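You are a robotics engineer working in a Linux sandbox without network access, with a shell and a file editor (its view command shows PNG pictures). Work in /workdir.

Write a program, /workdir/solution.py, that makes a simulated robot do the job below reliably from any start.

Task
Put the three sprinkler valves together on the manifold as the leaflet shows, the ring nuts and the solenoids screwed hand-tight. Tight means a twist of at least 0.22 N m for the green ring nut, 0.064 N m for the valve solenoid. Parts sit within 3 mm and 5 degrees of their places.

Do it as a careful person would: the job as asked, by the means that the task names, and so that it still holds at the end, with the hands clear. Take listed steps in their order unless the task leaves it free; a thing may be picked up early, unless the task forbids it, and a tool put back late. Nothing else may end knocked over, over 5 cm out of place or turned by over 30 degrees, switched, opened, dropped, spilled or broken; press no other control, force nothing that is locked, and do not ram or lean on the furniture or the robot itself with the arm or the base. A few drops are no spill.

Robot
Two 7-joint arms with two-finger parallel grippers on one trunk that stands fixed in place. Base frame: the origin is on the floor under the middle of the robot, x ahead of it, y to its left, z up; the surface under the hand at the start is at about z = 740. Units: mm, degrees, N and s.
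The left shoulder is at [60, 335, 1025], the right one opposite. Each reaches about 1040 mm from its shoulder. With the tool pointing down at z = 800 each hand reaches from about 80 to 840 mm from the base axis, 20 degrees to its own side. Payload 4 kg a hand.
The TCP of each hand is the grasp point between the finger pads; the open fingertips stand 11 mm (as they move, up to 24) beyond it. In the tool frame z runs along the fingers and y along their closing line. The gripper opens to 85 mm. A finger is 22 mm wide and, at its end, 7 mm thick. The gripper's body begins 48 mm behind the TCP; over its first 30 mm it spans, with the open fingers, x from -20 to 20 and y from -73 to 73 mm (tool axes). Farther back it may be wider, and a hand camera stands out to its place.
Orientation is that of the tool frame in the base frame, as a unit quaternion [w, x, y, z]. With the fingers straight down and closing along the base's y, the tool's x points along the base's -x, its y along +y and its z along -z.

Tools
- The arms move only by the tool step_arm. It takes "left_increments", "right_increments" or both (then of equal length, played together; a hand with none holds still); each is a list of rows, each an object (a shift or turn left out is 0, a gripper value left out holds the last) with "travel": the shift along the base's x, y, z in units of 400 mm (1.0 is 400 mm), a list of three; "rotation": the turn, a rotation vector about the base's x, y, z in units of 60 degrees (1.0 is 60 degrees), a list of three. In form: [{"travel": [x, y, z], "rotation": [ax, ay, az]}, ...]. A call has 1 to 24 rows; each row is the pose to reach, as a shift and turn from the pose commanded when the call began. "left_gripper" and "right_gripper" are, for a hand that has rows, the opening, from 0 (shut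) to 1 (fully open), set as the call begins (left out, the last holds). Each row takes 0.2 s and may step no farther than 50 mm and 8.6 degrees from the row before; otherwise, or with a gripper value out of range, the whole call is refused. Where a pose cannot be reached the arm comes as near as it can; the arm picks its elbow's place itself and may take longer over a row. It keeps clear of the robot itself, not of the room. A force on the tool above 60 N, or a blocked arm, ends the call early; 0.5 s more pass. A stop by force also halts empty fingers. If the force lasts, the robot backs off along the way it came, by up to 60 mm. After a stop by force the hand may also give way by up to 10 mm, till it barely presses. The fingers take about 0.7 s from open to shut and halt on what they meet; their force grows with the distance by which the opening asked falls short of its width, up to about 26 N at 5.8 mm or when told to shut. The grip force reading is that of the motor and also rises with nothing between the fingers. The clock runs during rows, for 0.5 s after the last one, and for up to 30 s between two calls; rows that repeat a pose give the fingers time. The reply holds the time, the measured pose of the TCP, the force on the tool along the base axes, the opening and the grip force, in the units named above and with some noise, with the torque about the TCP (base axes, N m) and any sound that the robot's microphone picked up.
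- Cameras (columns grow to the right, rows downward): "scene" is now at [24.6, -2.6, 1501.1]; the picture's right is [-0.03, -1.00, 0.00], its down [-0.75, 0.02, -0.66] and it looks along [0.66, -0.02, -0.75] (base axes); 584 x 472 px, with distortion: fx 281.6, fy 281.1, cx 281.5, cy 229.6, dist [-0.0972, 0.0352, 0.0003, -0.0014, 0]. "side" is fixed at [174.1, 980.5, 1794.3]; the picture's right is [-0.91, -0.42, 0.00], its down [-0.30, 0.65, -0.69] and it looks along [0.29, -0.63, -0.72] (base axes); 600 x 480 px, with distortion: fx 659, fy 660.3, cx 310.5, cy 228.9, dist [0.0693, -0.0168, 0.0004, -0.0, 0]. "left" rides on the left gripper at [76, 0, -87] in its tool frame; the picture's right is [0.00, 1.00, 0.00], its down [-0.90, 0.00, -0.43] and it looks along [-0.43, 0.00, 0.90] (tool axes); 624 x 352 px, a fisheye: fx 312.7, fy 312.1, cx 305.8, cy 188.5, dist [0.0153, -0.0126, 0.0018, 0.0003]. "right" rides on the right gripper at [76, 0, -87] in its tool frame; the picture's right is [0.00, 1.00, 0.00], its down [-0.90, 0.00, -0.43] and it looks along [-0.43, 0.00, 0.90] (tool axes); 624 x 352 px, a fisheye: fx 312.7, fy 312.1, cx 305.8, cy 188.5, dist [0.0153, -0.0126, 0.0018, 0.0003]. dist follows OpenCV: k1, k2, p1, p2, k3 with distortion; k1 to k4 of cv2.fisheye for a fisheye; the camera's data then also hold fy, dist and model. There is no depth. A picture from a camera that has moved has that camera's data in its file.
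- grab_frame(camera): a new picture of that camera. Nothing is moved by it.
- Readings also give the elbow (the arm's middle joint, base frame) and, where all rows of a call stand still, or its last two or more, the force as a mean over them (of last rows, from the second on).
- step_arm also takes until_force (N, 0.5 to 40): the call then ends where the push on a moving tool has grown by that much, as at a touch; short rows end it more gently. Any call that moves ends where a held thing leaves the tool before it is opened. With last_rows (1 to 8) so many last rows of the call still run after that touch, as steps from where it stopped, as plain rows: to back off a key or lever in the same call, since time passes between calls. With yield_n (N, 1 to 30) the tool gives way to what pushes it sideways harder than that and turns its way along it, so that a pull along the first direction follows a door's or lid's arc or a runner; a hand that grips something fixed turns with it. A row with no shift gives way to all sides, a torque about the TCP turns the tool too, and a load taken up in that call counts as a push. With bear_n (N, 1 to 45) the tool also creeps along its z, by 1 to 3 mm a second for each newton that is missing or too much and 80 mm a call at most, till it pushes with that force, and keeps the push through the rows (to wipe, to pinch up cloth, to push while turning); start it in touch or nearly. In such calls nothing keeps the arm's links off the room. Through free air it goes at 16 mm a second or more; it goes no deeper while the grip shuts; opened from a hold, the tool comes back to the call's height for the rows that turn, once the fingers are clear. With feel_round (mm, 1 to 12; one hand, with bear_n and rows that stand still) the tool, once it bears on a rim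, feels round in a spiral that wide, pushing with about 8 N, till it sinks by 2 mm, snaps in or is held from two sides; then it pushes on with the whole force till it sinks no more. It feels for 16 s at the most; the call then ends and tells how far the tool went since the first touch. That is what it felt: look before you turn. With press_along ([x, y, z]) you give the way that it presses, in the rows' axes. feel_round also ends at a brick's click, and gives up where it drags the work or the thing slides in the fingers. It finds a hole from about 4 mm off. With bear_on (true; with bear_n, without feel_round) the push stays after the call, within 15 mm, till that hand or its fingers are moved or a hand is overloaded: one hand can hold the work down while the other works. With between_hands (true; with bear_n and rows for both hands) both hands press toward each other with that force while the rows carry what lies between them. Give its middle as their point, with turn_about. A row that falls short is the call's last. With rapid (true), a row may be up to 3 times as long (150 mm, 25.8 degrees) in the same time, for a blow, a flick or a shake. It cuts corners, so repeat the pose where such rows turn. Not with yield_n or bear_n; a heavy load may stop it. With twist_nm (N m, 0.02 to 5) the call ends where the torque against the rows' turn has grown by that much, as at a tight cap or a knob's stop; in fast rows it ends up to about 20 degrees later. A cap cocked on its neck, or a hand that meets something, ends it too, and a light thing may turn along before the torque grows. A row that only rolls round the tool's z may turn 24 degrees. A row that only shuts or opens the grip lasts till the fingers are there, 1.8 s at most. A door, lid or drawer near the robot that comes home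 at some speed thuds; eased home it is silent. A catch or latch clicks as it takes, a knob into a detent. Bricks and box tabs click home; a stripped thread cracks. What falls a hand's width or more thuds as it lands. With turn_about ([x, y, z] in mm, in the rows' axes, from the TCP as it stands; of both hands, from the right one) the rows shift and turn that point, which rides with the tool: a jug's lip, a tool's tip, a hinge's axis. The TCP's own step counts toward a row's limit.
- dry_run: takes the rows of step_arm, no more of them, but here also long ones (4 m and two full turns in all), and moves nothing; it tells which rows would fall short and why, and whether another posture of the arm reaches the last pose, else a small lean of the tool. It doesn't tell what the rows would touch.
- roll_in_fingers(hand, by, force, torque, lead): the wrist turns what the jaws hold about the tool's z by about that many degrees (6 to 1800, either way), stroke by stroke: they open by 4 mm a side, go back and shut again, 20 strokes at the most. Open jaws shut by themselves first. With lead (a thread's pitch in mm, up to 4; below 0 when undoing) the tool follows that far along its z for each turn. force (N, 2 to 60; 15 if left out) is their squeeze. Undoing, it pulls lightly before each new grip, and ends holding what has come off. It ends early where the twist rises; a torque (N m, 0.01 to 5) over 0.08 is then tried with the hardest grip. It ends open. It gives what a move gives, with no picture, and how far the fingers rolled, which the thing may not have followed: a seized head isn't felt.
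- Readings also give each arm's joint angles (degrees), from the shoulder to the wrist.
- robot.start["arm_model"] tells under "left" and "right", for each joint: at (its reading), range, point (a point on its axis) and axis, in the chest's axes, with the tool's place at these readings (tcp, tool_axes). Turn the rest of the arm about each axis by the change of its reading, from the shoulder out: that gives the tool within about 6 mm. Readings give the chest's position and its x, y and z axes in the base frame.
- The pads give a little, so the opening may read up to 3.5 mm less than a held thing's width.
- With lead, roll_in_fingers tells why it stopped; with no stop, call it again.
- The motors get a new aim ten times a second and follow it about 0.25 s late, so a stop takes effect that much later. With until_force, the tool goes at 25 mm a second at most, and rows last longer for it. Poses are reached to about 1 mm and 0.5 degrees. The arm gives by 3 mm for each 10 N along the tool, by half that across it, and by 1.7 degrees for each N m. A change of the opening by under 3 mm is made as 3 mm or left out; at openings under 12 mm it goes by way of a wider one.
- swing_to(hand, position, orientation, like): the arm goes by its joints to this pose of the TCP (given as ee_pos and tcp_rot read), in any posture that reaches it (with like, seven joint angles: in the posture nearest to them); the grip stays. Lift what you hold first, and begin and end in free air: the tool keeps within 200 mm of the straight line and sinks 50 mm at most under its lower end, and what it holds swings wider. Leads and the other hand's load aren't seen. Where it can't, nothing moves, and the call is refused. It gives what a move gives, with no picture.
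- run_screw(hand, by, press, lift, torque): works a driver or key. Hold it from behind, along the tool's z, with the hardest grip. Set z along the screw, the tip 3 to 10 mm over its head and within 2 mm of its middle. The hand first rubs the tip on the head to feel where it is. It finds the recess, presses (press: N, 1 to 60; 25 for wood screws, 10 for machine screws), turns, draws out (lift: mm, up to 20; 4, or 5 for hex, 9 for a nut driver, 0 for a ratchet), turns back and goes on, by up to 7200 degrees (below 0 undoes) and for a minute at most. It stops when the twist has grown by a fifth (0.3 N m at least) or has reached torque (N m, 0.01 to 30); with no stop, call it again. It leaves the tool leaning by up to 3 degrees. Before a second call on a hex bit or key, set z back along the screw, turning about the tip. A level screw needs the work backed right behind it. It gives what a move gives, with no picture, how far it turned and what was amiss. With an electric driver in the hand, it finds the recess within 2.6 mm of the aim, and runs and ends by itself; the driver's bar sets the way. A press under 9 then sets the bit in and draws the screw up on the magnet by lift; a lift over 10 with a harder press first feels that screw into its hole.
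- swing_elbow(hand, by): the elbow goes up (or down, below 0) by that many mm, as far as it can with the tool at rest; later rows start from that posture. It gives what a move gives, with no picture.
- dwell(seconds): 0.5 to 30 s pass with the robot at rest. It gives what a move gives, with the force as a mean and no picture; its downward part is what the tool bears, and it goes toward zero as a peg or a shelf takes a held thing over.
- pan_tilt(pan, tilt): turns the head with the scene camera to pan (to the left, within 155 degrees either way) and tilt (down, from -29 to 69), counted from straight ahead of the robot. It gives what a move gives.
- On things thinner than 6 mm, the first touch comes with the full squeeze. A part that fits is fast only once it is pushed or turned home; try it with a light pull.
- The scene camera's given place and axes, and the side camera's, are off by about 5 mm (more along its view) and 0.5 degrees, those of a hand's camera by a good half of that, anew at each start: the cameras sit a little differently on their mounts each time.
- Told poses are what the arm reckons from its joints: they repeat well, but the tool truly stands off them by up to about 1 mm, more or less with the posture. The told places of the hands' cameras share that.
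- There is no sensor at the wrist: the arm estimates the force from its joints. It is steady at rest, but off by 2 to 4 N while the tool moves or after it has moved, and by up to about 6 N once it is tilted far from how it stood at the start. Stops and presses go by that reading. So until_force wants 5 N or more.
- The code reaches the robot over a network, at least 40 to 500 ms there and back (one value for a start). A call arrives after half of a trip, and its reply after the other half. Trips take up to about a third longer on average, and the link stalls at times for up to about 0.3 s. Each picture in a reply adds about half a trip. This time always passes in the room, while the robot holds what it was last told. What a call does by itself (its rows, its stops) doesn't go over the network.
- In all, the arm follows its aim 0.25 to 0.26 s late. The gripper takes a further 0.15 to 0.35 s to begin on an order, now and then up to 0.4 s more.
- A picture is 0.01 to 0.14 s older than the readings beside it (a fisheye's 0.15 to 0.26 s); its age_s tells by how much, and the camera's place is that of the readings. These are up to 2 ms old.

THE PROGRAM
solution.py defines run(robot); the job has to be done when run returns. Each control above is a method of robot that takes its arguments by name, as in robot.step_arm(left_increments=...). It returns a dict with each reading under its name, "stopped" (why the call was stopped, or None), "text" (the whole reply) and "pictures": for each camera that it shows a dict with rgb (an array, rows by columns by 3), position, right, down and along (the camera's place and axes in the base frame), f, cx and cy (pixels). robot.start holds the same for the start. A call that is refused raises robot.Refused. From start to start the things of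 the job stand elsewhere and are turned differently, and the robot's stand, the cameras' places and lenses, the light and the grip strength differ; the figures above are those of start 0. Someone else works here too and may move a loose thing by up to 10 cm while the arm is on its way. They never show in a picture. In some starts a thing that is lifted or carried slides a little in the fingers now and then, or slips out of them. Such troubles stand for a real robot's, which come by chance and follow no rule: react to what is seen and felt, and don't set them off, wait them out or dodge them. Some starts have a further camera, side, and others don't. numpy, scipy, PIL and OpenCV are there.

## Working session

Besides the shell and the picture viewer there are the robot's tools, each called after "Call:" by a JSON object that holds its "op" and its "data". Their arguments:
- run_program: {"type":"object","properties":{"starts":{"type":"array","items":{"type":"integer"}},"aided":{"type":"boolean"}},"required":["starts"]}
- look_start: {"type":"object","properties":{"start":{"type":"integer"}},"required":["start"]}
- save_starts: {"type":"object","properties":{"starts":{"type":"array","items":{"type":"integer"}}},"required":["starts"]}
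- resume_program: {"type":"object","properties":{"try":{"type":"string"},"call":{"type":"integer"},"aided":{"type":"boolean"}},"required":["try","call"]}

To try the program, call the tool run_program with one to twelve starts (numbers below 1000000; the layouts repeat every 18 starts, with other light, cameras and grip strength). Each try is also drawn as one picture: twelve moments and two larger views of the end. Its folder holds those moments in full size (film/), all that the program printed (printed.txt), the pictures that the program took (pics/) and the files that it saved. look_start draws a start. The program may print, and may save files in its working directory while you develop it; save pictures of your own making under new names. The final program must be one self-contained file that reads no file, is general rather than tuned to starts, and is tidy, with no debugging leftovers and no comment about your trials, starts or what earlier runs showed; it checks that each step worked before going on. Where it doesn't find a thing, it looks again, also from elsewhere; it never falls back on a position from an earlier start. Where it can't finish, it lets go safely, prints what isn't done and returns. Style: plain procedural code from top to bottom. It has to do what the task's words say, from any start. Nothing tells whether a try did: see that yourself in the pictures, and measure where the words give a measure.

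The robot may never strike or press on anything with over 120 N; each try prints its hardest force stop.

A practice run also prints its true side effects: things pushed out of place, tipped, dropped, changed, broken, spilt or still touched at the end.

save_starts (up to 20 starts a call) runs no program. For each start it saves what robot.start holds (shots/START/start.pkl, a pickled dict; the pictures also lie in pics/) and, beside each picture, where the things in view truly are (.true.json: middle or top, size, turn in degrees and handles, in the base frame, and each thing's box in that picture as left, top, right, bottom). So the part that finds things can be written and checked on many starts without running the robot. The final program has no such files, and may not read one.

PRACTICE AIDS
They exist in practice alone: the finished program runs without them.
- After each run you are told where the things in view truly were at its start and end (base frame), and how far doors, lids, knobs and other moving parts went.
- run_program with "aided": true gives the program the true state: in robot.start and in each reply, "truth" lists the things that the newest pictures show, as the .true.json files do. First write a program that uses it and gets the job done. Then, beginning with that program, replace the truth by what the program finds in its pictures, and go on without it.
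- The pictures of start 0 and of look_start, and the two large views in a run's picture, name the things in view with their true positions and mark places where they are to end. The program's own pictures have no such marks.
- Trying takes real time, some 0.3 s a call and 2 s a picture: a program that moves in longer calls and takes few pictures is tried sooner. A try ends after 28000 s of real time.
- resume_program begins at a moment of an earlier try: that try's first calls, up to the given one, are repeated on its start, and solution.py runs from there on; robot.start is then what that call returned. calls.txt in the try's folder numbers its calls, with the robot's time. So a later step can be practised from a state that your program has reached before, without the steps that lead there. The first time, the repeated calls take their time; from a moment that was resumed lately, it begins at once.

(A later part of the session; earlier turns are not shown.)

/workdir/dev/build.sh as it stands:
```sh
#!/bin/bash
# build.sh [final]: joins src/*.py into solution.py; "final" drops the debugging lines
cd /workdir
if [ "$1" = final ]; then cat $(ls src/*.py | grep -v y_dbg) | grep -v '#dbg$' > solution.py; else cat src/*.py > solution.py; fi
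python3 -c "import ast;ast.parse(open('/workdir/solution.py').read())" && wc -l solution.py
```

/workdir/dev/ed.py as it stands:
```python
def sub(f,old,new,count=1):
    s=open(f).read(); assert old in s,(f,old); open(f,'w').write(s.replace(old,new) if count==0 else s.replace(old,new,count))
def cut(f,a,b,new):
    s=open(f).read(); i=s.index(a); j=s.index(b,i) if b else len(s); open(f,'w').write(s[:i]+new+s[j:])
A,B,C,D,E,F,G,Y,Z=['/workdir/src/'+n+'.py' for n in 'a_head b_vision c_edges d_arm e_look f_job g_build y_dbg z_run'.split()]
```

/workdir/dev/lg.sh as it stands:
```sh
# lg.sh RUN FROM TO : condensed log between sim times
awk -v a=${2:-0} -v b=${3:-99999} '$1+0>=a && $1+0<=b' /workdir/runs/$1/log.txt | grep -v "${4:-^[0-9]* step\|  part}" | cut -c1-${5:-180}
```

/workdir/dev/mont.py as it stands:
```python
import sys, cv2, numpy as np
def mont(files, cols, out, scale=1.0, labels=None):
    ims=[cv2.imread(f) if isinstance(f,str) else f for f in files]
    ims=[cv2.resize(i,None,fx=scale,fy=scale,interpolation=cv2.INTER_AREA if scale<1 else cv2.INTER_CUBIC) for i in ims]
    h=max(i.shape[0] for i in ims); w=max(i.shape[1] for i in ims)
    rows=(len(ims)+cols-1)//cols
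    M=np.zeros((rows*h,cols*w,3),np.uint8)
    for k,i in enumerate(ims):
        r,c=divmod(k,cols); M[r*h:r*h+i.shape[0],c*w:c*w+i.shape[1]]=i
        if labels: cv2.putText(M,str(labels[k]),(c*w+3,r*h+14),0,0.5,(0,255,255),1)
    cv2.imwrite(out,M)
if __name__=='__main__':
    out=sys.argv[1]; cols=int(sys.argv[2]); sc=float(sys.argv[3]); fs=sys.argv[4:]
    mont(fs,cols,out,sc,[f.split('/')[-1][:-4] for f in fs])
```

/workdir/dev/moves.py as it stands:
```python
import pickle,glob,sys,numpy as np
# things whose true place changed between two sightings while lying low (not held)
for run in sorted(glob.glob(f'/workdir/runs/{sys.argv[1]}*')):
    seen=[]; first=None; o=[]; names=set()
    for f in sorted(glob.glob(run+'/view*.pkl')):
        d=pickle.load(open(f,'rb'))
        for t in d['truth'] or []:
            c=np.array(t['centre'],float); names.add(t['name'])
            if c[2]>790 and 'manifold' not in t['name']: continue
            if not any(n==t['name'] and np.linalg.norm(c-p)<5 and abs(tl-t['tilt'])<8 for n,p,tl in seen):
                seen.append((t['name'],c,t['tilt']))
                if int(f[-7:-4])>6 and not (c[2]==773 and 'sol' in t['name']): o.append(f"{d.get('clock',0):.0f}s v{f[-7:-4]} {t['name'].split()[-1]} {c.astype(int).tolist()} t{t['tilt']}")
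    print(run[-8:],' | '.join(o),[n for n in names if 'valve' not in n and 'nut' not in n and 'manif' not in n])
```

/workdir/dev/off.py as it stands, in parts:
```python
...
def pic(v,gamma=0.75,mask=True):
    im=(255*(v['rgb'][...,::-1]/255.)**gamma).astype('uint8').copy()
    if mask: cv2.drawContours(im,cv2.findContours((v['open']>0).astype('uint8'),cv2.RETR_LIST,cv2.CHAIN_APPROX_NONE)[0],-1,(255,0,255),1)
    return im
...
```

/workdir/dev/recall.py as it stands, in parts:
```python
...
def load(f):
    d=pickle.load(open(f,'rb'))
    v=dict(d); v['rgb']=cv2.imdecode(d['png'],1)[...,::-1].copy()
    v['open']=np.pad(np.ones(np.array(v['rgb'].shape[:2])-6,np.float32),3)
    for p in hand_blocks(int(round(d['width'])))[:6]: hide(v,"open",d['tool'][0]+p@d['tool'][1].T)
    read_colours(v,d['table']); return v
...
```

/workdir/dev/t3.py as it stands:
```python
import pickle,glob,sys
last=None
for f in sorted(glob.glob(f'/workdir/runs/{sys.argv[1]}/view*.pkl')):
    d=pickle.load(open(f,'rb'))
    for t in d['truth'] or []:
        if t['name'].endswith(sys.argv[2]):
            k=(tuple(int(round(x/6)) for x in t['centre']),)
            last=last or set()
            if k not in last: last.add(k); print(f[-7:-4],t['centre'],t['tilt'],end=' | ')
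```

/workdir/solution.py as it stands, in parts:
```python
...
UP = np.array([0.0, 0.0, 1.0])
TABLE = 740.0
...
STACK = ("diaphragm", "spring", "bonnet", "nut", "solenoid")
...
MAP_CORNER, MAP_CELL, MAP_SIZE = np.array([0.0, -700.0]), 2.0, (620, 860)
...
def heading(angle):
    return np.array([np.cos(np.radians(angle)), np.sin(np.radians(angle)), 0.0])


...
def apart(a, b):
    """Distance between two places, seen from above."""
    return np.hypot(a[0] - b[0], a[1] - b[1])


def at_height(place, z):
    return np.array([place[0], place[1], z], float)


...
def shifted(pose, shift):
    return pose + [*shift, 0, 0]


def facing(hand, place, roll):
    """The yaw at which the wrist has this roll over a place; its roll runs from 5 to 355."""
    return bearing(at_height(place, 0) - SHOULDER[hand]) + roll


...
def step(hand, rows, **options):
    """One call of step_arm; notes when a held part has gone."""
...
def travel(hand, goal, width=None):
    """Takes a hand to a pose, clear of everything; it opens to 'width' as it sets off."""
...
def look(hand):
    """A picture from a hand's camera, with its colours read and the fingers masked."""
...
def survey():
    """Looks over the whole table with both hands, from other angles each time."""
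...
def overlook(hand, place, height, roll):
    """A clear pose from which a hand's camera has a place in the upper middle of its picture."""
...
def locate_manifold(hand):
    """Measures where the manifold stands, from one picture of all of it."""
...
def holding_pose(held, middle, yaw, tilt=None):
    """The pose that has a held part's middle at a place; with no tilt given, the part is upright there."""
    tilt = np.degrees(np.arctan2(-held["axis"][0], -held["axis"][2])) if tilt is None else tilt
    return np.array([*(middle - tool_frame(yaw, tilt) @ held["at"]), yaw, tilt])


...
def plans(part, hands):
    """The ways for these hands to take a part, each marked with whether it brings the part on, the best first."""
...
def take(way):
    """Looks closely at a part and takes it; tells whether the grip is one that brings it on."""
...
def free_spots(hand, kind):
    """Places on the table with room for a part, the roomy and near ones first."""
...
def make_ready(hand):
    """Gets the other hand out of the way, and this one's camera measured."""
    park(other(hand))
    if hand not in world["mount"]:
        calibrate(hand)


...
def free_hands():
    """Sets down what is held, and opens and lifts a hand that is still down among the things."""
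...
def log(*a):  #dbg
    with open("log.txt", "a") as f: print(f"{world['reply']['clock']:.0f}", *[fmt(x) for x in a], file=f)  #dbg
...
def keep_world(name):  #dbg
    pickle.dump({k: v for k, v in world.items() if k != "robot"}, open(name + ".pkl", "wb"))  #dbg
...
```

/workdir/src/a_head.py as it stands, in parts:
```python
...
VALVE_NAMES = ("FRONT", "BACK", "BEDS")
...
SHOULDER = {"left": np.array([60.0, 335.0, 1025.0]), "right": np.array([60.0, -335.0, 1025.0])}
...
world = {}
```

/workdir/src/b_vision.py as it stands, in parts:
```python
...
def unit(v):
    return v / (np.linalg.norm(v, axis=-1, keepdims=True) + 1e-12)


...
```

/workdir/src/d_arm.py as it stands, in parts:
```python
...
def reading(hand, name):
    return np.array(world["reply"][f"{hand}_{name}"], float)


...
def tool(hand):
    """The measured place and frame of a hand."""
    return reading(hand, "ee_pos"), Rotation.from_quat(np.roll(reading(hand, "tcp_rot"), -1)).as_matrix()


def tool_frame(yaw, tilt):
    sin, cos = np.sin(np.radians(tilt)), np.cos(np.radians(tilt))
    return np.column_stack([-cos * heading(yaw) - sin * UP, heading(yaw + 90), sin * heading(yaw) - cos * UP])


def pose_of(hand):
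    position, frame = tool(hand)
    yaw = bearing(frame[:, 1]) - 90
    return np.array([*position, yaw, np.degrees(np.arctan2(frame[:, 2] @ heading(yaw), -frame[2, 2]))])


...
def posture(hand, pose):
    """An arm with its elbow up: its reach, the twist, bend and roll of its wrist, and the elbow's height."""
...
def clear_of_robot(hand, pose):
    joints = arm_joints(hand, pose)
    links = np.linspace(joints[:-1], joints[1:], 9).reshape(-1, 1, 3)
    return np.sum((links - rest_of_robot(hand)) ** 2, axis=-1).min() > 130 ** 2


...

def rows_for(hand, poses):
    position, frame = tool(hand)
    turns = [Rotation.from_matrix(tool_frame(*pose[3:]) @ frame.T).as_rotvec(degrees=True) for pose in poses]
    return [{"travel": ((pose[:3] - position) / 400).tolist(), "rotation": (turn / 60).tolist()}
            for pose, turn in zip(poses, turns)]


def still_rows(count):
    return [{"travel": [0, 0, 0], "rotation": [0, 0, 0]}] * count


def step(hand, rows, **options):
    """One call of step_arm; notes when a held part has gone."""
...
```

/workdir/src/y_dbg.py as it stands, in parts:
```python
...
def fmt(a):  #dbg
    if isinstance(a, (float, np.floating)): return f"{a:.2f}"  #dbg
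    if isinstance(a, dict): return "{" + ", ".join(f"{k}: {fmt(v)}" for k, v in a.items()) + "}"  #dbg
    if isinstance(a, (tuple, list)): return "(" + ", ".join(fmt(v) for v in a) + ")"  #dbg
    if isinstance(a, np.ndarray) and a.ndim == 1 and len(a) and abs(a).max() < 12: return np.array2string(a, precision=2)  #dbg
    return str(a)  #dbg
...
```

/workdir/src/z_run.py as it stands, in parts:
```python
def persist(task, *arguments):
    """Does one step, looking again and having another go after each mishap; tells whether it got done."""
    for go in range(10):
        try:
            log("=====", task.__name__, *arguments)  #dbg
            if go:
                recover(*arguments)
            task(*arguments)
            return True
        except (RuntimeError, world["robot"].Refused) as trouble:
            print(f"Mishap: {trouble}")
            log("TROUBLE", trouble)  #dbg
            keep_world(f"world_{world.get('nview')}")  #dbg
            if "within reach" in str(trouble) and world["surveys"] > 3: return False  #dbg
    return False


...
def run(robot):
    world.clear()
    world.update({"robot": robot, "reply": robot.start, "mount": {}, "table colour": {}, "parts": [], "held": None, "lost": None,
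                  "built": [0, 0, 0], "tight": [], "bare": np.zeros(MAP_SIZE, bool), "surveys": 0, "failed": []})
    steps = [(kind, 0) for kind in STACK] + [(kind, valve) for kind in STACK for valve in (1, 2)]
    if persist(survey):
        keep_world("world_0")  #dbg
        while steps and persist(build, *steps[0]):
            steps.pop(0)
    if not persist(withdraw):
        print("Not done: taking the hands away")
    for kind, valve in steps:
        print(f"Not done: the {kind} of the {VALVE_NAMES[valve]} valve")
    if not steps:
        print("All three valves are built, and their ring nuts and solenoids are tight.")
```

```bash
cd /workdir && ls runs/020_start65 runs/020_start63 | head -30; head -c 1500 runs/020_start65/log.txt | cut -c1-250 | head -5;  grep -v "  part" runs/020_start63/log.txt | cut -c1-250 | head -12; python3 - <<'EOF'
exec(open('/workdir/dev/off.py').read())
for s in (63,65):
    world.clear(); world.update(pickle.load(open(sorted(glob.glob(f'/workdir/runs/020_start{s}/world_*.pkl'))[0],'rb')))
    for h in SHOULDER: print(s,h,pose_of(h),fmt(posture(h,pose_of(h))),reading(h,'joint angles'),reading(h,'elbow'),clear_of_robot(h,pose_of(h)))
EOF
```

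```text
runs/020_start63:
calls.txt
film
film.png
log.txt
pics
printed.txt
solution.py
world_None.pkl

runs/020_start65:
calls.txt
film
film.png
log.txt
pics
printed.txt
solution.py
world_None.pkl
0 ===== survey
0 DRY (row 15: joint 6, 7 at its end (1 is at the shoulder); short by 5.0 mm and 125.0 degrees; another posture of the arm reaches the last pose) 17 [  30.    27.2   52.8   88.9  -22.1   74.9 -154.3] [ 380.  -220.  1060.   199.8    0. ] (484.05, 0.00
0 DRY (row 15: joint 6, 7 at its end (1 is at the shoulder); short by 5.0 mm and 125.0 degrees; another posture of the arm reaches the last pose) 17 [  30.    27.2   52.8   88.9  -22.1   74.9 -154.3] [ 380.  -220.  1060.   199.8    0. ] (484.05, 0.00
0 DRY (row 15: joint 6, 7 at its end (1 is at the shoulder); short by 5.0 mm and 127.0 degrees; another posture of the arm reaches the last pose) 17 [  30.    27.2   52.8   88.9  -22.1   74.9 -154.3] [ 380.  -220.  1060.   199.8    0. ] (484.05, 0.00
0 DRY (row 16: joint 6, 7 at its end (1 is at the shoulder); short by 6.0 mm and 121.0 degrees; another posture of the arm reaches the last pose) 18 [  30.    27.2   52.8   88.9  -22.1   74.9 -154.3] [ 380.  -220.  1060.   199.8    0. ] (484.05, 0.00
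0 ===== survey
0 DRY (row 15: the arm would meet the other arm; short by 9.0 mm and 125.0 degrees; another posture of the arm reaches the last pose) 17 [  -7.3   30.1   32.9   79.4  -16.4   75.3 -139.1] [ 380.  -220.  1060.   199.8    0. ] (484.05, 0.00, 76.18, 180
0 DRY (row 15: the arm would meet the other arm; short by 9.0 mm and 125.0 degrees; another posture of the arm reaches the last pose) 17 [  -7.3   30.1   32.9   79.4  -16.4   75.3 -139.1] [ 380.  -220.  1060.   199.8    0. ] (484.05, 0.00, 76.18, 180
0 DRY (row 15: joint 6, 7 at its end (1 is at the shoulder); short by 9.0 mm and 125.0 degrees; another posture of the arm reaches the last pose) 17 [  -7.3   30.1   32.9   79.4  -16.4   75.3 -139.1] [ 380.  -220.  1060.   199.8    0. ] (484.05, 0.00
0 DRY (row 16: joint 6, 7 at its end (1 is at the shoulder); short by 9.0 mm and 120.0 degrees; another posture of the arm reaches the last pose) 18 [  -7.3   30.1   32.9   79.4  -16.4   75.3 -139.1] [ 380.  -220.  1060.   199.8    0. ] (484.05, 0.00
0 DRY (row 16: joint 6, 7 at its end (1 is at the shoulder); short by 9.0 mm and 123.0 degrees; another posture of the arm reaches the last pose) 18 [  -7.3   30.1   32.9   79.4  -16.4   75.3 -139.1] [ 380.  -220.  1060.   199.8    0. ] (484.05, 0.00
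0 DRY (row 16: joint 6, 7 at its end (1 is at the shoulder); short by 9.0 mm and 123.0 degrees; another posture of the arm reaches the last pose) 18 [  -7.3   30.1   32.9   79.4  -16.4   75.3 -139.1] [ 380.  -220.  1060.   199.8    0. ] (484.05, 0.00
0 DRY (row 16: joint 6, 7 at its end (1 is at the shoulder); short by 10.0 mm and 131.0 degrees; another posture of the arm reaches the last pose) 19 [  -7.3   30.1   32.9   79.4  -16.4   75.3 -139.1] [ 380.  -220.  1060.   199.8    0. ] (484.05, 0.0
0 TROUBLE no clear way for the right hand
0 ===== survey
0 DRY (row 14: joint 6, 7 at its end (1 is at the shoulder); short by 16.0 mm and 133.0 degrees; another posture of the arm reaches the last pose) 17 [ 49.3  22.7   2.7  80.3  -1.1  77.  133.5] [ 350.  570. 1040.  219.    0.] (494.60, 0.00, 73.30, 18
0 DRY (row 14: joint 6, 7 at its end (1 is at the shoulder); short by 16.0 mm and 133.0 degrees; another posture of the arm reaches the last pose) 17 [ 49.3  22.7   2.7  80.3  -1.1  77.  133.5] [ 350.  570. 1040.  219.    0.] (494.60, 0.00, 73.30, 18
63 left [ 376.2  -16.9 1032.6   -0.1    0. ] (569.53, 0.00, 77.23, 47.94, 1411.52) [ 49.3  22.7   2.7  80.3  -1.1  77.  133.5] [ 170.   210.3 1413.1] True
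63 right [ 505.5 -557.6  996.1    0.     0. ] (571.63, 0.00, 73.12, 26.55, 1396.78) [  -7.3   30.1   32.9   79.4  -16.4   75.3 -139.1] [ 271.2 -364.1 1387.1] True
65 left [ 441.2  128.5 1078.6   -0.1    0. ] (565.51, 0.00, 82.72, 28.33, 1427.91) [ -1.2  21.5 -43.   79.8  14.5  84.2 138.9] [ 210.1  339.9 1418.1] True
65 right [ 510.5 -363.4 1003.2    0.2   -0. ] (535.28, 0.00, 70.71, 3.84, 1416.42) [  30.    27.2   52.8   88.9  -22.1   74.9 -154.3] [ 233.9 -238.2 1397.1] True
```

```bash
cd /workdir && cat > /tmp/p3.py <<'EOF'
exec(open('/workdir/dev/ed.py').read())
cut(D,'def rows_for(hand, poses):','def still_rows','''def rows_for(hand, poses):
    """The rows that lead a hand through these poses; their turns go on past half a turn."""
    (position, frame), rows, turn = tool(hand), [], np.zeros(3)
    for pose in poses:
        short = Rotation.from_matrix(tool_frame(*pose[3:]) @ frame.T).as_rotvec(degrees=True)
        long = short - 360 * unit(short)
        turn = short if np.linalg.norm(short - turn) <= np.linalg.norm(long - turn) else long
        rows.append({"travel": ((pose[:3] - position) / 400).tolist(), "rotation": (turn / 60).tolist()})
    return rows


''')
sub(Z,'''    for kind, valve in steps:
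        print(f"Not done: the {kind} of the {VALVE_NAMES[valve]} valve")
    if not steps:
''','''    if steps:
        print("Not done:", ", ".join(f"{VALVE_NAMES[valve]} {kind}" for kind, valve in steps))
    else:
''')
sub(Z,'''            print(f"Mishap: {trouble}")
''','''            if go < 4 or go == 9:  #dbg
                print(f"Mishap: {trouble}")  #dbg
''')
EOF
python3 /tmp/p3.py && bash dev/build.sh
```

```text
1550 solution.py
```

Call:
{"op": "run_program", "data": {"starts": [54,63,65], "aided": true}}

```text
start 54: the program ran to its end; ended at 1845 s after 864 calls; force stops 0; side effects: none; picture: runs/021_start54/film.png
truly, at the start (base frame, mm): sprinkler manifold middle [551.0, 62.0, 773.0], turned 92.0 degrees; valve diaphragm middle [514.0, 290.0, 753.0], turned -30.0 degrees; valve spring middle [590.0, 322.0, 749.0], turned -148.0 degrees; valve bonnet middle [345.0, -60.0, 756.0], turned -176.0 degrees; valve diaphragm middle [781.0, 388.0, 753.0], turned 146.0 degrees; valve spring middle [430.0, 165.0, 749.0], turned 166.0 degrees; valve bonnet middle [403.0, -154.0, 756.0], turned -100.0 degrees; valve diaphragm middle [678.0, 109.0, 753.0], turned -14.0 degrees; valve spring middle [656.0, 330.0, 749.0], turned 119.0 degrees; valve bonnet middle [587.0, -146.0, 756.0], turned 110.0 degrees; green ring nut middle [500.0, -233.0, 749.0], turned 78.0 degrees; valve solenoid middle [461.0, -151.0, 754.0], turned -124.0 degrees; green ring nut middle [413.0, -340.0, 749.0], turned 122.0 degrees; valve solenoid middle [404.0, 223.0, 754.0], turned -44.0 degrees; green ring nut middle [636.0, -281.0, 749.0], turned -90.0 degrees; valve solenoid middle [330.0, 359.0, 754.0], turned -30.0 degrees
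truly, at the end (base frame, mm): sprinkler manifold middle [561.0, 64.0, 773.0], turned 93.0 degrees; valve diaphragm middle [576.0, 65.0, 800.0], turned -78.0 degrees; valve spring middle [580.0, -30.0, 808.0], turned -117.0 degrees; valve bonnet middle [581.0, -30.0, 816.0], turned -164.0 degrees; valve diaphragm middle [571.0, 160.0, 800.0], turned 102.0 degrees; valve spring middle [571.0, 159.0, 808.0], turned -172.0 degrees; valve bonnet middle [576.0, 65.0, 816.0], turned -160.0 degrees; valve diaphragm middle [580.0, -30.0, 800.0], turned -56.0 degrees; valve spring middle [575.0, 65.0, 808.0], turned 117.0 degrees; valve bonnet middle [571.0, 160.0, 816.0], turned 101.0 degrees; green ring nut middle [576.0, 65.0, 805.0], turned 125.0 degrees; valve solenoid middle [581.0, -30.0, 849.0], turned 6.0 degrees; green ring nut middle [580.0, -30.0, 805.0], turned -34.0 degrees; valve solenoid middle [576.0, 65.0, 849.0], turned -33.0 degrees; green ring nut middle [571.0, 160.0, 805.0], turned 128.0 degrees; valve solenoid middle [571.0, 160.0, 849.0], turned -18.0 degrees
All three valves are built, and their ring nuts and solenoids are tight.

start 63: the program ran to its end; ended at 1958 s after 868 calls; force stops 0; side effects: none; picture: runs/021_start63/film.png
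truly, at the start (base frame, mm): sprinkler manifold middle [571.0, 20.0, 773.0], turned -89.0 degrees; valve diaphragm middle [509.0, 361.0, 753.0], turned 31.0 degrees; valve spring middle [643.0, 294.0, 749.0], turned -17.0 degrees; valve bonnet middle [314.0, -101.0, 756.0], turned -112.0 degrees; valve diaphragm middle [438.0, -10.0, 753.0], turned 32.0 degrees; valve spring middle [429.0, 111.0, 749.0], turned 172.0 degrees; valve bonnet middle [295.0, -384.0, 756.0], turned -122.0 degrees; valve diaphragm middle [608.0, 367.0, 753.0], turned 56.0 degrees; valve spring middle [532.0, 225.0, 749.0], turned -32.0 degrees; valve bonnet middle [633.0, -192.0, 756.0], turned 110.0 degrees; green ring nut middle [390.0, -311.0, 749.0], turned -159.0 degrees; valve solenoid middle [280.0, 265.0, 754.0], turned 45.0 degrees; green ring nut middle [477.0, -326.0, 749.0], turned 172.0 degrees; valve solenoid middle [266.0, 167.0, 754.0], turned 16.0 degrees; green ring nut middle [415.0, -122.0, 749.0], turned -54.0 degrees; valve solenoid middle [354.0, -236.0, 754.0], turned -159.0 degrees
truly, at the end (base frame, mm): sprinkler manifold middle [572.0, 22.0, 773.0], turned -89.0 degrees; valve diaphragm middle [557.0, 22.0, 800.0], turned -18.0 degrees; valve spring middle [558.0, 22.0, 808.0], turned -48.0 degrees; valve bonnet middle [557.0, 117.0, 816.0], turned -68.0 degrees; valve diaphragm middle [557.0, 117.0, 800.0], turned 46.0 degrees; valve spring middle [559.0, -74.0, 808.0], turned 157.0 degrees; valve bonnet middle [558.0, -73.0, 816.0], turned -93.0 degrees; valve diaphragm middle [558.0, -73.0, 800.0], turned 12.0 degrees; valve spring middle [557.0, 117.0, 808.0], turned -46.0 degrees; valve bonnet middle [557.0, 22.0, 816.0], turned 155.0 degrees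; green ring nut middle [558.0, -73.0, 805.0], turned 45.0 degrees; valve solenoid middle [558.0, -73.0, 849.0], turned -10.0 degrees; green ring nut middle [557.0, 22.0, 805.0], turned -23.0 degrees; valve solenoid middle [557.0, 22.0, 849.0], turned -36.0 degrees; green ring nut middle [556.0, 117.0, 805.0], turned 150.0 degrees; valve solenoid middle [557.0, 117.0, 849.0], turned -64.0 degrees
All three valves are built, and their ring nuts and solenoids are tight.

start 65: the program ran to its end; ended at 1825 s after 853 calls; force stops 0; side effects: none; picture: runs/021_start65/film.png
truly, at the start (base frame, mm): sprinkler manifold middle [635.0, 76.0, 773.0], turned -90.0 degrees; valve diaphragm middle [516.0, 374.0, 753.0], turned -128.0 degrees; valve spring middle [522.0, 144.0, 749.0], turned 71.0 degrees; valve bonnet middle [497.0, -121.0, 756.0], turned 64.0 degrees; valve diaphragm middle [871.0, 364.0, 753.0], turned -5.0 degrees; valve spring middle [641.0, 284.0, 749.0], turned -156.0 degrees; valve bonnet middle [579.0, -161.0, 756.0], turned -50.0 degrees; valve diaphragm middle [596.0, 487.0, 753.0], turned 79.0 degrees; valve spring middle [763.0, 174.0, 749.0], turned 82.0 degrees; valve bonnet middle [760.0, -153.0, 756.0], turned 158.0 degrees; green ring nut middle [454.0, -211.0, 749.0], turned 19.0 degrees; valve solenoid middle [455.0, 368.0, 754.0], turned 12.0 degrees; green ring nut middle [495.0, -346.0, 749.0], turned 15.0 degrees; valve solenoid middle [550.0, 292.0, 754.0], turned 180.0 degrees; green ring nut middle [593.0, -270.0, 749.0], turned 72.0 degrees; valve solenoid middle [762.0, -43.0, 754.0], turned -92.0 degrees
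truly, at the end (base frame, mm): sprinkler manifold middle [637.0, 73.0, 773.0], turned -90.0 degrees; valve diaphragm middle [622.0, 73.0, 800.0], turned -158.0 degrees; valve spring middle [622.0, 73.0, 808.0], turned 146.0 degrees; valve bonnet middle [622.0, 168.0, 816.0], turned 93.0 degrees; valve diaphragm middle [622.0, -22.0, 800.0], turned -36.0 degrees; valve bonnet middle [621.0, 74.0, 816.0], turned -80.0 degrees; valve diaphragm middle [622.0, 168.0, 800.0], turned 48.0 degrees; valve spring middle [622.0, -22.0, 808.0], turned 51.0 degrees; valve bonnet middle [622.0, -22.0, 816.0], turned 173.0 degrees; green ring nut middle [622.0, 168.0, 805.0], turned -153.0 degrees; valve solenoid middle [622.0, 168.0, 849.0], turned -74.0 degrees; green ring nut middle [622.0, 73.0, 805.0], turned -22.0 degrees; valve solenoid middle [622.0, 74.0, 849.0], turned -71.0 degrees; green ring nut middle [622.0, -22.0, 805.0], turned -24.0 degrees; valve solenoid middle [622.0, -22.0, 849.0], turned 30.0 degrees
Mishap: the fingers missed the diaphragm
All three valves are built, and their ring nuts and solenoids are tight.
```

```bash
cd /workdir && cp solution.py dev/sol_021.py && python3 dev/t3.py 021_start65 spring | tail -12 | cut -c1-200; bash dev/lg.sh 021_start65 0 99999 | grep -A7 "missed\|===== build spring" | grep -v VIEW | cut -c1-200 | head -60
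```

```text
001 [522.0, 144.0, 749.0] 0 | 001 [641.0, 284.0, 749.0] 0 | 001 [763.0, 174.0, 749.0] 0 | 018 [581.0, 161.0, 844.0] 0 | 019 [620.0, 171.0, 808.0] 0 | 026 [622.0, 170.0, 808.0] 0 | 046 [618.0, 115.0, 8
102 TROUBLE the fingers missed the diaphragm
102 ===== build diaphragm 0
106 CHOICE diaphragm [596.8 488.9 753. ] left [596.8 488.9 780.5 225.    0. ] True 0.02
111 measured diaphragm [595.6 486.7 753. ] coarse [-0.54  0.34  0.  ] 0.00 share 0.93 like 1.05 TRUTH d=[0.35 0.32 0.  ] tilt 0
111 GRASP diaphragm left [595.6 486.7 780.5 225.    0. ] True cost 0.01 opening 32.10
129 held diaphragm shift 0.00 TRUTH in tool d=[ 0.91 -0.6  -0.09] tilt 0
--
143 ===== build spring 0
143 CHOICE spring [641.9 284.7 749. ] left [641.9 284.7 772.4 210.    0. ] True 0.02
148 measured spring [640.2 283.9 749. ] coarse [-1.08 -0.2   0.  ] 0.00 share 0.57 like 1.08 TRUTH d=[0.77 0.09 0.  ] tilt 0
148 GRASP spring left [640.2 283.9 772.4 210.    0. ] True cost 0.02 opening 37.10
164 held spring shift 0.00 TRUTH in tool d=[1.24 0.19 0.1 ] tilt 0
164 on valve 0 diaphragm [619.5 171.3 800. ] [0.47 0.29 0.  ] share 0.68
--
707 ===== build spring 1
707 CHOICE spring [520.  145.9 749. ] left [520.  145.9 772.4 165.    0. ] True 2.02
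712 measured spring [521.4 144.4 749. ] coarse [-1.06  0.32  0.  ] 0.00 share 0.53 like 1.06 TRUTH d=[ 0.61 -0.39  0.  ] tilt 0
712 GRASP spring left [521.4 144.4 772.4  15.    0. ] True cost 2.36 opening 37.10
734 held spring shift 0.00 TRUTH in tool d=[-0.61 -0.57  0.1 ] tilt 0
734 on valve 1 diaphragm [620.6  74.  800. ] [ 3.28 -0.54  0.  ] share 0.70
--
748 ===== build spring 2
748 CHOICE spring [764.4 173.3 749. ] left [760.5 173.3 773.5 180.  -12. ] False 13.78
754 measured spring [762.5 174.2 749. ] coarse [-0.77 -0.37  0.  ] 0.00 share 0.59 like 0.69 TRUTH d=[ 0.52 -0.23  0.  ] tilt 0
754 GRASP spring left [758.5 174.2 773.5 180.  -12. ] False cost 13.51 opening 37.10
777 CHOICE spring [768. 308. 749.] left [768.  308.  772.4 180.    0. ] True 0.00
780 measured spring [768.8 307.9 749. ] coarse [-2.3   0.05  0.  ] 0.00 share 0.60 like 0.86 TRUTH d=[0.18 0.08 0.  ] tilt 0
```

```bash
cd /workdir && python3 dev/t3.py 021_start65 spring | tr '|' '\n' | tail -14 | tr '\n' '|'; echo; python3 - <<'EOF'
import pickle,glob
for f in sorted(glob.glob('/workdir/runs/021_start65/view*.pkl'))[-3:]:
    d=pickle.load(open(f,'rb')); print(f[-11:],[(t['centre']) for t in d['truth'] if 'spring' in t['name']])
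EOF
bash dev/lg.sh 021_start65 60 104 'xxx' 220 | grep -v "  part" | tail -14; ls -la --time-style=full-iso runs/021_start65/ | sed -n '4,12p' | cut -c30-
```

```text
001 [522.0, 144.0, 749.0] 0 | 001 [641.0, 284.0, 749.0] 0 | 001 [763.0, 174.0, 749.0] 0 | 018 [581.0, 161.0, 844.0] 0 | 019 [620.0, 171.0, 808.0] 0 | 026 [622.0, 170.0, 808.0] 0 | 046 [618.0, 115.0, 844.0] 0 | 047 [621.0, 75.0, 808.0] 0 | 049 [769.0, 308.0, 749.0] 0 | 050 [588.0, -1.0, 844.0] 0 | 051 [620.0, -21.0, 808.0] 0 | 063 [620.0, -20.0, 808.0] 0 | 069 [623.0, -21.0, 808.0] 0 | 
view080.pkl [[622.0, 73.0, 808.0], [622.0, 168.0, 808.0], [622.0, -22.0, 808.0]]
view081.pkl [[622.0, 73.0, 808.0], [622.0, 168.0, 808.0], [622.0, -22.0, 808.0]]
view082.pkl [[622.0, 73.0, 808.0], [622.0, 168.0, 808.0], [622.0, -22.0, 808.0]]
78 CHOICE diaphragm [517.8 374.3 753. ] left [517.8 374.3 780.5 210.    0. ] True 0.01
86 step left 22 {left_gripper: 0.38} [ 492.3  359.7  907.6 -149.7   -0.1] w 31.90 F [-0.7 -0.2  1.3]  
88 step left 5 {left_gripper: 0.38} [ 492.4  358.8  838.5 -150.2   -0.2] w 31.90 F [-1.8 -1.5  0.4]  
88 VIEW 13 left
88 measured diaphragm [515.9 373.6 753. ] coarse [-0.28 -0.39  0.  ] 0.00 share 0.91 like 1.04 TRUTH d=[0.13 0.42 0.  ] tilt 0
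88 GRASP diaphragm left [515.9 373.6 780.5 210.    0. ] True cost 0.01 opening 32.10
91 step left 8 {left_gripper: 0.38} [ 515.4  373.4  822.4 -150.2    0.1] w 31.90 F [ 0.4 -0.7  1.7]  
96 step left 23 {until_force: 7} [ 516.1  373.9  780.3 -149.9   -0.1] w 31.90 F [-0.8 -1.1  1.7]  
98 step left 4 {left_gripper: 0.00} [ 516.1  373.9  780.4 -149.9   -0.1] w 0.00 F [-0.8 -1.   1.7]  
100 step left 4 {left_gripper: 0.38} [ 516.1  373.9  780.4 -149.9   -0.1] w 31.90 F [-0.8 -1.   1.6]  
102 step left 6 {} [ 516.5  373.7  810.4 -149.9   -0.1] w 31.90 F [-0.7 -0.3 -2. ]  
102 TROUBLE the fingers missed the diaphragm
102 ===== build diaphragm 0
104 step left 4 {left_gripper: 0.54} [ 516.4  373.7  810.4 -149.9   -0.1] w 46.00 F [-0.7 -0.3 -2. ]  
7927 1970-01-01 00:00:00.000000000 +0000 calls.txt
4096 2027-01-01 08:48:59.510686106 +0000 film
4859 1970-01-01 00:00:00.000000000 +0000 film.png
9748 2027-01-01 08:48:23.206780948 +0000 log.txt
4096 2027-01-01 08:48:16.144745231 +0000 pics
 114 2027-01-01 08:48:23.206780948 +0000 printed.txt
5126 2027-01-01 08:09:44.198850721 +0000 solution.py
2223 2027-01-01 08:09:50.419591590 +0000 view001.pkl
6832 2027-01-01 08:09:53.411038893 +0000 view002.pkl
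```

View /workdir/runs/021_start65/film.png

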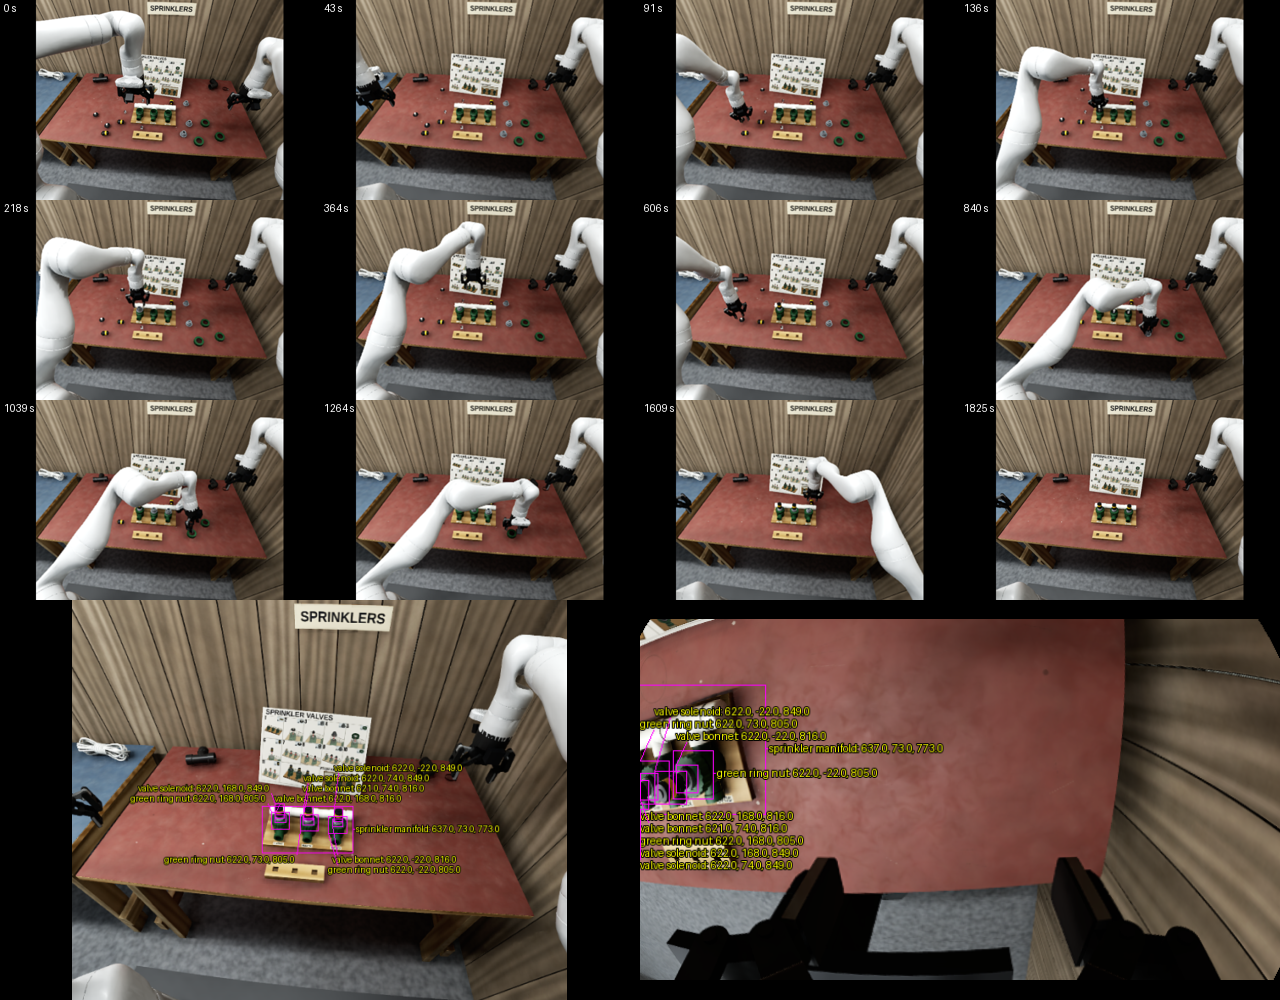

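```bash
cd /workdir && python3 dev/moves.py 021 | cut -c1-200 | head; cat > dev/h_drop.py <<'EOF'


def true_parts():
    return [t for t in world.get("truth") or [] if t["name"].split()[-1] in STACK]


def run(robot):
    world.clear()
    world.update({"robot": robot, "reply": robot.start, "mount": {}, "table colour": {}, "parts": [], "held": None, "lost": None,
                  "built": [0, 0, 0], "tight": [], "bare": np.zeros(MAP_SIZE, bool), "surveys": 0, "failed": []})
    rng = np.random.default_rng(int(abs(reading("left", "ee_pos")[0]) * 10))
    survey()
    keep_world("world_0")
    hand = world["worker"] = "left"
    make_ready(hand)
    locate_manifold(hand)
    todo = [(p["kind"], p["at"]) for p in world["parts"] if p["kind"] != "solenoid"]
    for kind, at in todo:
        try:
            for go in range(3):
                part = min(world["parts"], key=lambda p: apart(p["at"], at))
                ways = plans(part, [hand])
                if not ways or part["kind"] != kind: break
                take(ways[0])
                held = world["held"]
                spots = [s for s in free_spots(hand, "nut") if 300 < apart(s, SHOULDER[hand]) < 560][:1]
                spot = spots[0]
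                tilt = (0, -45, -80)[go] + rng.uniform(-8, 0)
                z = TABLE + rng.uniform(70, 135) if go < 2 else TABLE + 100
                yaw = facing(hand, spot, 180)
                pose = holding_pose(held, at_height(spot, z), yaw, tilt)
                travel(hand, pose)
                world["held"] = None
                v = heading(rng.uniform(0, 360)) * rng.uniform(0, 14)
                step(hand, rows_for(hand, [shifted(pose, (v + 6 * UP) * k) for k in range(1, 6)]), left_gripper=min(1, (held["width"] + 9) / 85))
                before = [np.array(t["centre"]) for t in true_parts()]
                travel(hand, overlook(hand, spot, 270, 180), 85)
                view = look(hand)
                cands = [t for t in true_parts() if t["name"].endswith(kind) and all(apart(t["centre"], p["at"]) > 6 for p in world["parts"] if p["kind"] == kind)]
                if not cands:
                    print(kind, go, "gone"); break
                t = min(cands, key=lambda t: apart(t["centre"], spot))
                at = np.array(t["centre"], float)
                print(kind[:3], go, "h", round(z - TABLE), "d", round(apart(at, spot)), "z", at[2], "tilt", t["tilt"], end=" | ")
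                log("DROP", kind, go, t)
                world["parts"].append({"kind": kind, "at": at, "axis": UP, "likeness": 1.0, "shown": 1.0, "range": 400.0, "true tilt": t["tilt"]})
                if t["tilt"] > 10 or at[2] > 760:
                    for roll in (120, 240):
                        travel(hand, overlook(hand, at, 85, roll), 85)
                        look(hand)
                    break
        except (RuntimeError, robot.Refused, IndexError) as e:
            print("trouble", e, end=" | ")
            try: free_hands()
            except RuntimeError: world["held"] = None
    survey()
    keep_world("world_end")
EOF
cat src/*.py dev/h_drop.py > solution.py
```

```text
_start54 285s v028 nut [385, -292, 749] t0 | 629s v037 manifold [556, 63, 773] t0 | 698s v042 diaphragm [767, 379, 753] t0 | 870s v055 bonnet [408, -149, 756] t0 | 959s v059 nut [457, -195, 749] t0 | 
_start63 859s v052 bonnet [432, -196, 756] t0 | 931s v056 bonnet [336, -196, 756] t0 | 1033s v060 nut [432, -196, 749] t0 | 1124s v062 manifold [569, 26, 773] t0 | 1285s v067 nut [385, -292, 749] t0 |
_start65 111s v014 diaphragm [556, 426, 753] t0 | 674s v042 diaphragm [769, 356, 753] t0 | 780s v049 spring [769, 308, 749] t0 | 848s v053 bonnet [505, -148, 756] t0 | 944s v057 bonnet [505, -172, 756
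```

Call:
{"op": "run_program", "data": {"starts": [72,73,77,79], "aided": true}}

```text
start 72: the program ran to its end; ended at 714 s after 465 calls; force stops 0; side effects: none; picture: runs/022_start72/film.png
truly, at the start (base frame, mm): sprinkler manifold middle [551.0, 62.0, 773.0], turned 92.0 degrees; valve diaphragm middle [514.0, 290.0, 753.0], turned -30.0 degrees; valve spring middle [590.0, 322.0, 749.0], turned -148.0 degrees; valve bonnet middle [345.0, -60.0, 756.0], turned -176.0 degrees; valve diaphragm middle [781.0, 388.0, 753.0], turned 146.0 degrees; valve spring middle [430.0, 165.0, 749.0], turned 166.0 degrees; valve bonnet middle [403.0, -154.0, 756.0], turned -100.0 degrees; valve diaphragm middle [678.0, 109.0, 753.0], turned -14.0 degrees; valve spring middle [656.0, 330.0, 749.0], turned 119.0 degrees; valve bonnet middle [587.0, -146.0, 756.0], turned 110.0 degrees; green ring nut middle [500.0, -233.0, 749.0], turned 78.0 degrees; valve solenoid middle [461.0, -151.0, 754.0], turned -124.0 degrees; green ring nut middle [413.0, -340.0, 749.0], turned 122.0 degrees; valve solenoid middle [404.0, 223.0, 754.0], turned -44.0 degrees; green ring nut middle [636.0, -281.0, 749.0], turned -90.0 degrees; valve solenoid middle [330.0, 359.0, 754.0], turned -30.0 degrees
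truly, at the end (base frame, mm): sprinkler manifold middle [551.0, 62.0, 773.0], turned 92.0 degrees; valve diaphragm middle [695.0, 308.0, 753.0], turned 108.0 degrees; valve spring middle [626.0, 312.0, 749.0], turned -87.0 degrees; valve bonnet middle [393.0, -133.0, 758.0], turned -174.0 degrees; valve diaphragm middle [697.0, 572.0, 753.0], turned 165.0 degrees; valve spring middle [537.0, 225.0, 749.0], turned 22.0 degrees; valve bonnet middle [350.0, -159.0, 758.0], turned -83.0 degrees; valve diaphragm middle [498.0, 416.0, 756.0], turned -124.0 degrees; valve spring middle [745.0, 452.0, 749.0], turned -73.0 degrees; valve bonnet middle [433.0, 308.0, 756.0], turned 148.0 degrees; green ring nut middle [576.0, 428.0, 749.0], turned -90.0 degrees; valve solenoid middle [461.0, -151.0, 754.0], turned -124.0 degrees; green ring nut middle [433.0, 403.0, 749.0], turned -30.0 degrees; valve solenoid middle [404.0, 223.0, 754.0], turned -44.0 degrees; green ring nut middle [636.0, -281.0, 749.0], turned -90.0 degrees; valve solenoid middle [330.0, 359.0, 754.0], turned -30.0 degrees
nut 0 h 80 d 17 z 749.0 tilt 0 | trouble no clear way for the left hand | nut 0 h 93 d 32 z 749.0 tilt 0 | trouble no clear way for the left hand | bon 0 h 132 d 18 z 758.0 tilt 114 | bon 0 h 86 d 26 z 756.0 tilt 0 | trouble no clear way for the left hand | bon 0 h 79 d 58 z 758.0 tilt 114 | spr 0 h 91 d 187 z 749.0 tilt 90 | dia 0 h 95 d 153 z 756.0 tilt 45 | dia 0 h 99 d 126 z 753.0 tilt 0 | trouble no clear way for the left hand | spr 0 h 124 d 241 z 749.0 tilt 0 | trouble no clear way for the left hand | dia 0 h 116 d 82 z 753.0 tilt 0 | trouble no clear way for the left hand | spr 0 h 104 d 50 z 749.0 tilt 180 |

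start 73: the program ran to its end; ended at 554 s after 374 calls; force stops 0; side effects: none; picture: runs/022_start73/film.png
truly, at the start (base frame, mm): sprinkler manifold middle [480.0, 200.0, 773.0], turned -90.0 degrees; valve diaphragm middle [422.0, 447.0, 753.0], turned 149.0 degrees; valve spring middle [621.0, 433.0, 749.0], turned -94.0 degrees; valve bonnet middle [708.0, -20.0, 756.0], turned 65.0 degrees; valve diaphragm middle [633.0, 188.0, 753.0], turned -148.0 degrees; valve spring middle [615.0, 270.0, 749.0], turned -152.0 degrees; valve bonnet middle [328.0, -157.0, 756.0], turned -97.0 degrees; valve diaphragm middle [631.0, 338.0, 753.0], turned 20.0 degrees; valve spring middle [350.0, 586.0, 749.0], turned 122.0 degrees; valve bonnet middle [354.0, -59.0, 756.0], turned 142.0 degrees; green ring nut middle [468.0, -222.0, 749.0], turned -71.0 degrees; valve solenoid middle [329.0, 327.0, 754.0], turned -51.0 degrees; green ring nut middle [444.0, -76.0, 749.0], turned -171.0 degrees; valve solenoid middle [268.0, 276.0, 754.0], turned 148.0 degrees; green ring nut middle [546.0, -129.0, 749.0], turned -90.0 degrees; valve solenoid middle [347.0, 94.0, 754.0], turned 85.0 degrees
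truly, at the end (base frame, mm): 
nut 0 h 110 d 31 z 749.0 tilt 0 | trouble no clear way for the left hand | nut 0 h 118 d 33 z 749.0 tilt 0 | trouble no clear way for the left hand | bon 0 h 78 d 96 z 756.0 tilt 180 | nut 0 h 95 d 16 z 749.0 tilt 0 | trouble no clear way for the left hand | bonnet 0 gone
trouble the bonnet slipped out of the fingers | diaphragm 0 gone
diaphragm 0 gone
spring 0 gone
diaphragm 0 gone
spring 0 gone
spring 0 gone

start 77: the program ran to its end; ended at 629 s after 430 calls; force stops 0; side effects: none; picture: runs/022_start77/film.png
truly, at the start (base frame, mm): sprinkler manifold middle [430.0, 250.0, 773.0], turned -90.0 degrees; valve diaphragm middle [306.0, 433.0, 753.0], turned 106.0 degrees; valve spring middle [218.0, 419.0, 749.0], turned -4.0 degrees; valve bonnet middle [373.0, 47.0, 756.0], turned -5.0 degrees; valve diaphragm middle [501.0, 461.0, 753.0], turned -31.0 degrees; valve spring middle [549.0, 297.0, 749.0], turned -81.0 degrees; valve bonnet middle [592.0, 226.0, 756.0], turned 46.0 degrees; valve diaphragm middle [522.0, 571.0, 753.0], turned 38.0 degrees; valve spring middle [422.0, 434.0, 749.0], turned 85.0 degrees; valve bonnet middle [577.0, 88.0, 756.0], turned -120.0 degrees; green ring nut middle [531.0, -8.0, 749.0], turned -31.0 degrees; valve solenoid middle [362.0, 588.0, 754.0], turned 39.0 degrees; green ring nut middle [303.0, -54.0, 749.0], turned -55.0 degrees; valve solenoid middle [243.0, 177.0, 754.0], turned -50.0 degrees; green ring nut middle [421.0, -92.0, 749.0], turned -120.0 degrees; valve solenoid middle [215.0, 42.0, 754.0], turned 141.0 degrees
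truly, at the end (base frame, mm): 
nut 0 h 90 d 74 z 749.0 tilt 180 | nut 0 h 73 d 8 z 749.0 tilt 0 | trouble no clear way for the left hand | bon 0 h 135 d 15 z 756.0 tilt 0 | trouble no clear way for the left hand | dia 0 h 98 d 135 z 753.0 tilt 0 | trouble no clear way for the left hand | nut 0 h 124 d 39 z 749.0 tilt 0 | trouble no clear way for the left hand | bon 0 h 94 d 34 z 756.0 tilt 0 | trouble no clear way for the left hand | bon 0 h 101 d 41 z 756.0 tilt 0 | trouble no clear way for the left hand | dia 0 h 74 d 89 z 753.0 tilt 0 | trouble the diaphragm is not where it was seen | diaphragm 0 gone
spring 0 gone
spring 0 gone

start 79: the program ran to its end; ended at 729 s after 394 calls; force stops 0; side effects: none; picture: runs/022_start79/film.png
truly, at the start (base frame, mm): sprinkler manifold middle [414.0, 148.0, 773.0], turned -93.0 degrees; valve diaphragm middle [446.0, 471.0, 753.0], turned 151.0 degrees; valve spring middle [589.0, 363.0, 749.0], turned 105.0 degrees; valve bonnet middle [501.0, -60.0, 756.0], turned 30.0 degrees; valve diaphragm middle [300.0, 369.0, 753.0], turned 107.0 degrees; valve spring middle [366.0, 451.0, 749.0], turned 50.0 degrees; valve bonnet middle [443.0, -262.0, 756.0], turned 164.0 degrees; valve diaphragm middle [231.0, 309.0, 753.0], turned 143.0 degrees; valve spring middle [726.0, 436.0, 749.0], turned 40.0 degrees; valve bonnet middle [475.0, 345.0, 756.0], turned -2.0 degrees; green ring nut middle [273.0, -228.0, 749.0], turned 82.0 degrees; valve solenoid middle [551.0, 150.0, 754.0], turned 93.0 degrees; green ring nut middle [439.0, -162.0, 749.0], turned 11.0 degrees; valve solenoid middle [207.0, -153.0, 754.0], turned 133.0 degrees; green ring nut middle [607.0, -104.0, 749.0],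 turned 66.0 degrees; valve solenoid middle [268.0, 29.0, 754.0], turned 22.0 degrees
truly, at the end (base frame, mm): 
nut 0 h 113 d 16 z 749.0 tilt 0 | trouble no clear way for the left hand | nut 0 h 90 d 10 z 749.0 tilt 0 | trouble no clear way for the left hand | bon 0 h 98 d 37 z 756.0 tilt 0 | trouble the bonnet is not where it was seen | nut 0 h 129 d 6 z 749.0 tilt 0 | trouble no clear way for the left hand | bon 0 h 93 d 27 z 756.0 tilt 0 | trouble no clear way for the left hand | spr 0 h 109 d 164 z 749.0 tilt 180 | bonnet 0 gone
diaphragm 0 gone
diaphragm 0 gone
spring 0 gone
spring 0 gone
```

```bash
cd /workdir && python3 - <<'EOF'
exec(open('/workdir/dev/recall.py').read().split("if __name__")[0])
ims=[]
for s in (73,77,79):
    Fs=sorted(glob.glob(f'runs/022_start{s}/view*.pkl'))
    n=[len(pickle.load(open(f,'rb'))['truth'] or []) for f in Fs]
    print(s,n)
    k=next(i for i,x in enumerate(n) if x==0)
    for i in (k-1,k,len(Fs)-1): ims.append(pic(load(Fs[i]),mask=False))
    print([time.strftime('%T',time.gmtime(os.path.getmtime(Fs[i]))) for i in (k-1,k)])
mont(ims,3,'dev/m1.png',0.6)
EOF
```

```text
73 [16, 16, 16, 16, 16, 16, 16, 16, 16, 16, 16, 16, 16, 16, 16, 16, 16, 16, 16, 16, 16, 16, 16, 16, 16, 16, 0, 0, 0, 0, 0, 0, 0, 0, 0, 0, 0, 0, 0, 0, 0, 0, 0, 0, 0, 0]
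['09:19:56', '09:20:13']
77 [16, 16, 16, 16, 16, 16, 16, 16, 16, 16, 16, 16, 16, 16, 16, 16, 16, 16, 16, 16, 16, 16, 16, 16, 16, 16, 16, 16, 16, 16, 16, 16, 16, 16, 16, 16, 16, 16, 16, 0, 0, 0, 0, 0, 0, 0, 0, 0, 0, 0]
['09:22:48', '09:23:03']
79 [16, 16, 16, 16, 16, 16, 16, 16, 16, 16, 16, 16, 16, 16, 16, 16, 16, 16, 16, 16, 16, 16, 16, 16, 16, 16, 16, 16, 16, 16, 16, 16, 16, 0, 0, 0, 0, 0, 0, 0, 0, 0, 0, 0, 0, 0, 0, 0]
['09:22:15', '09:22:38']
```

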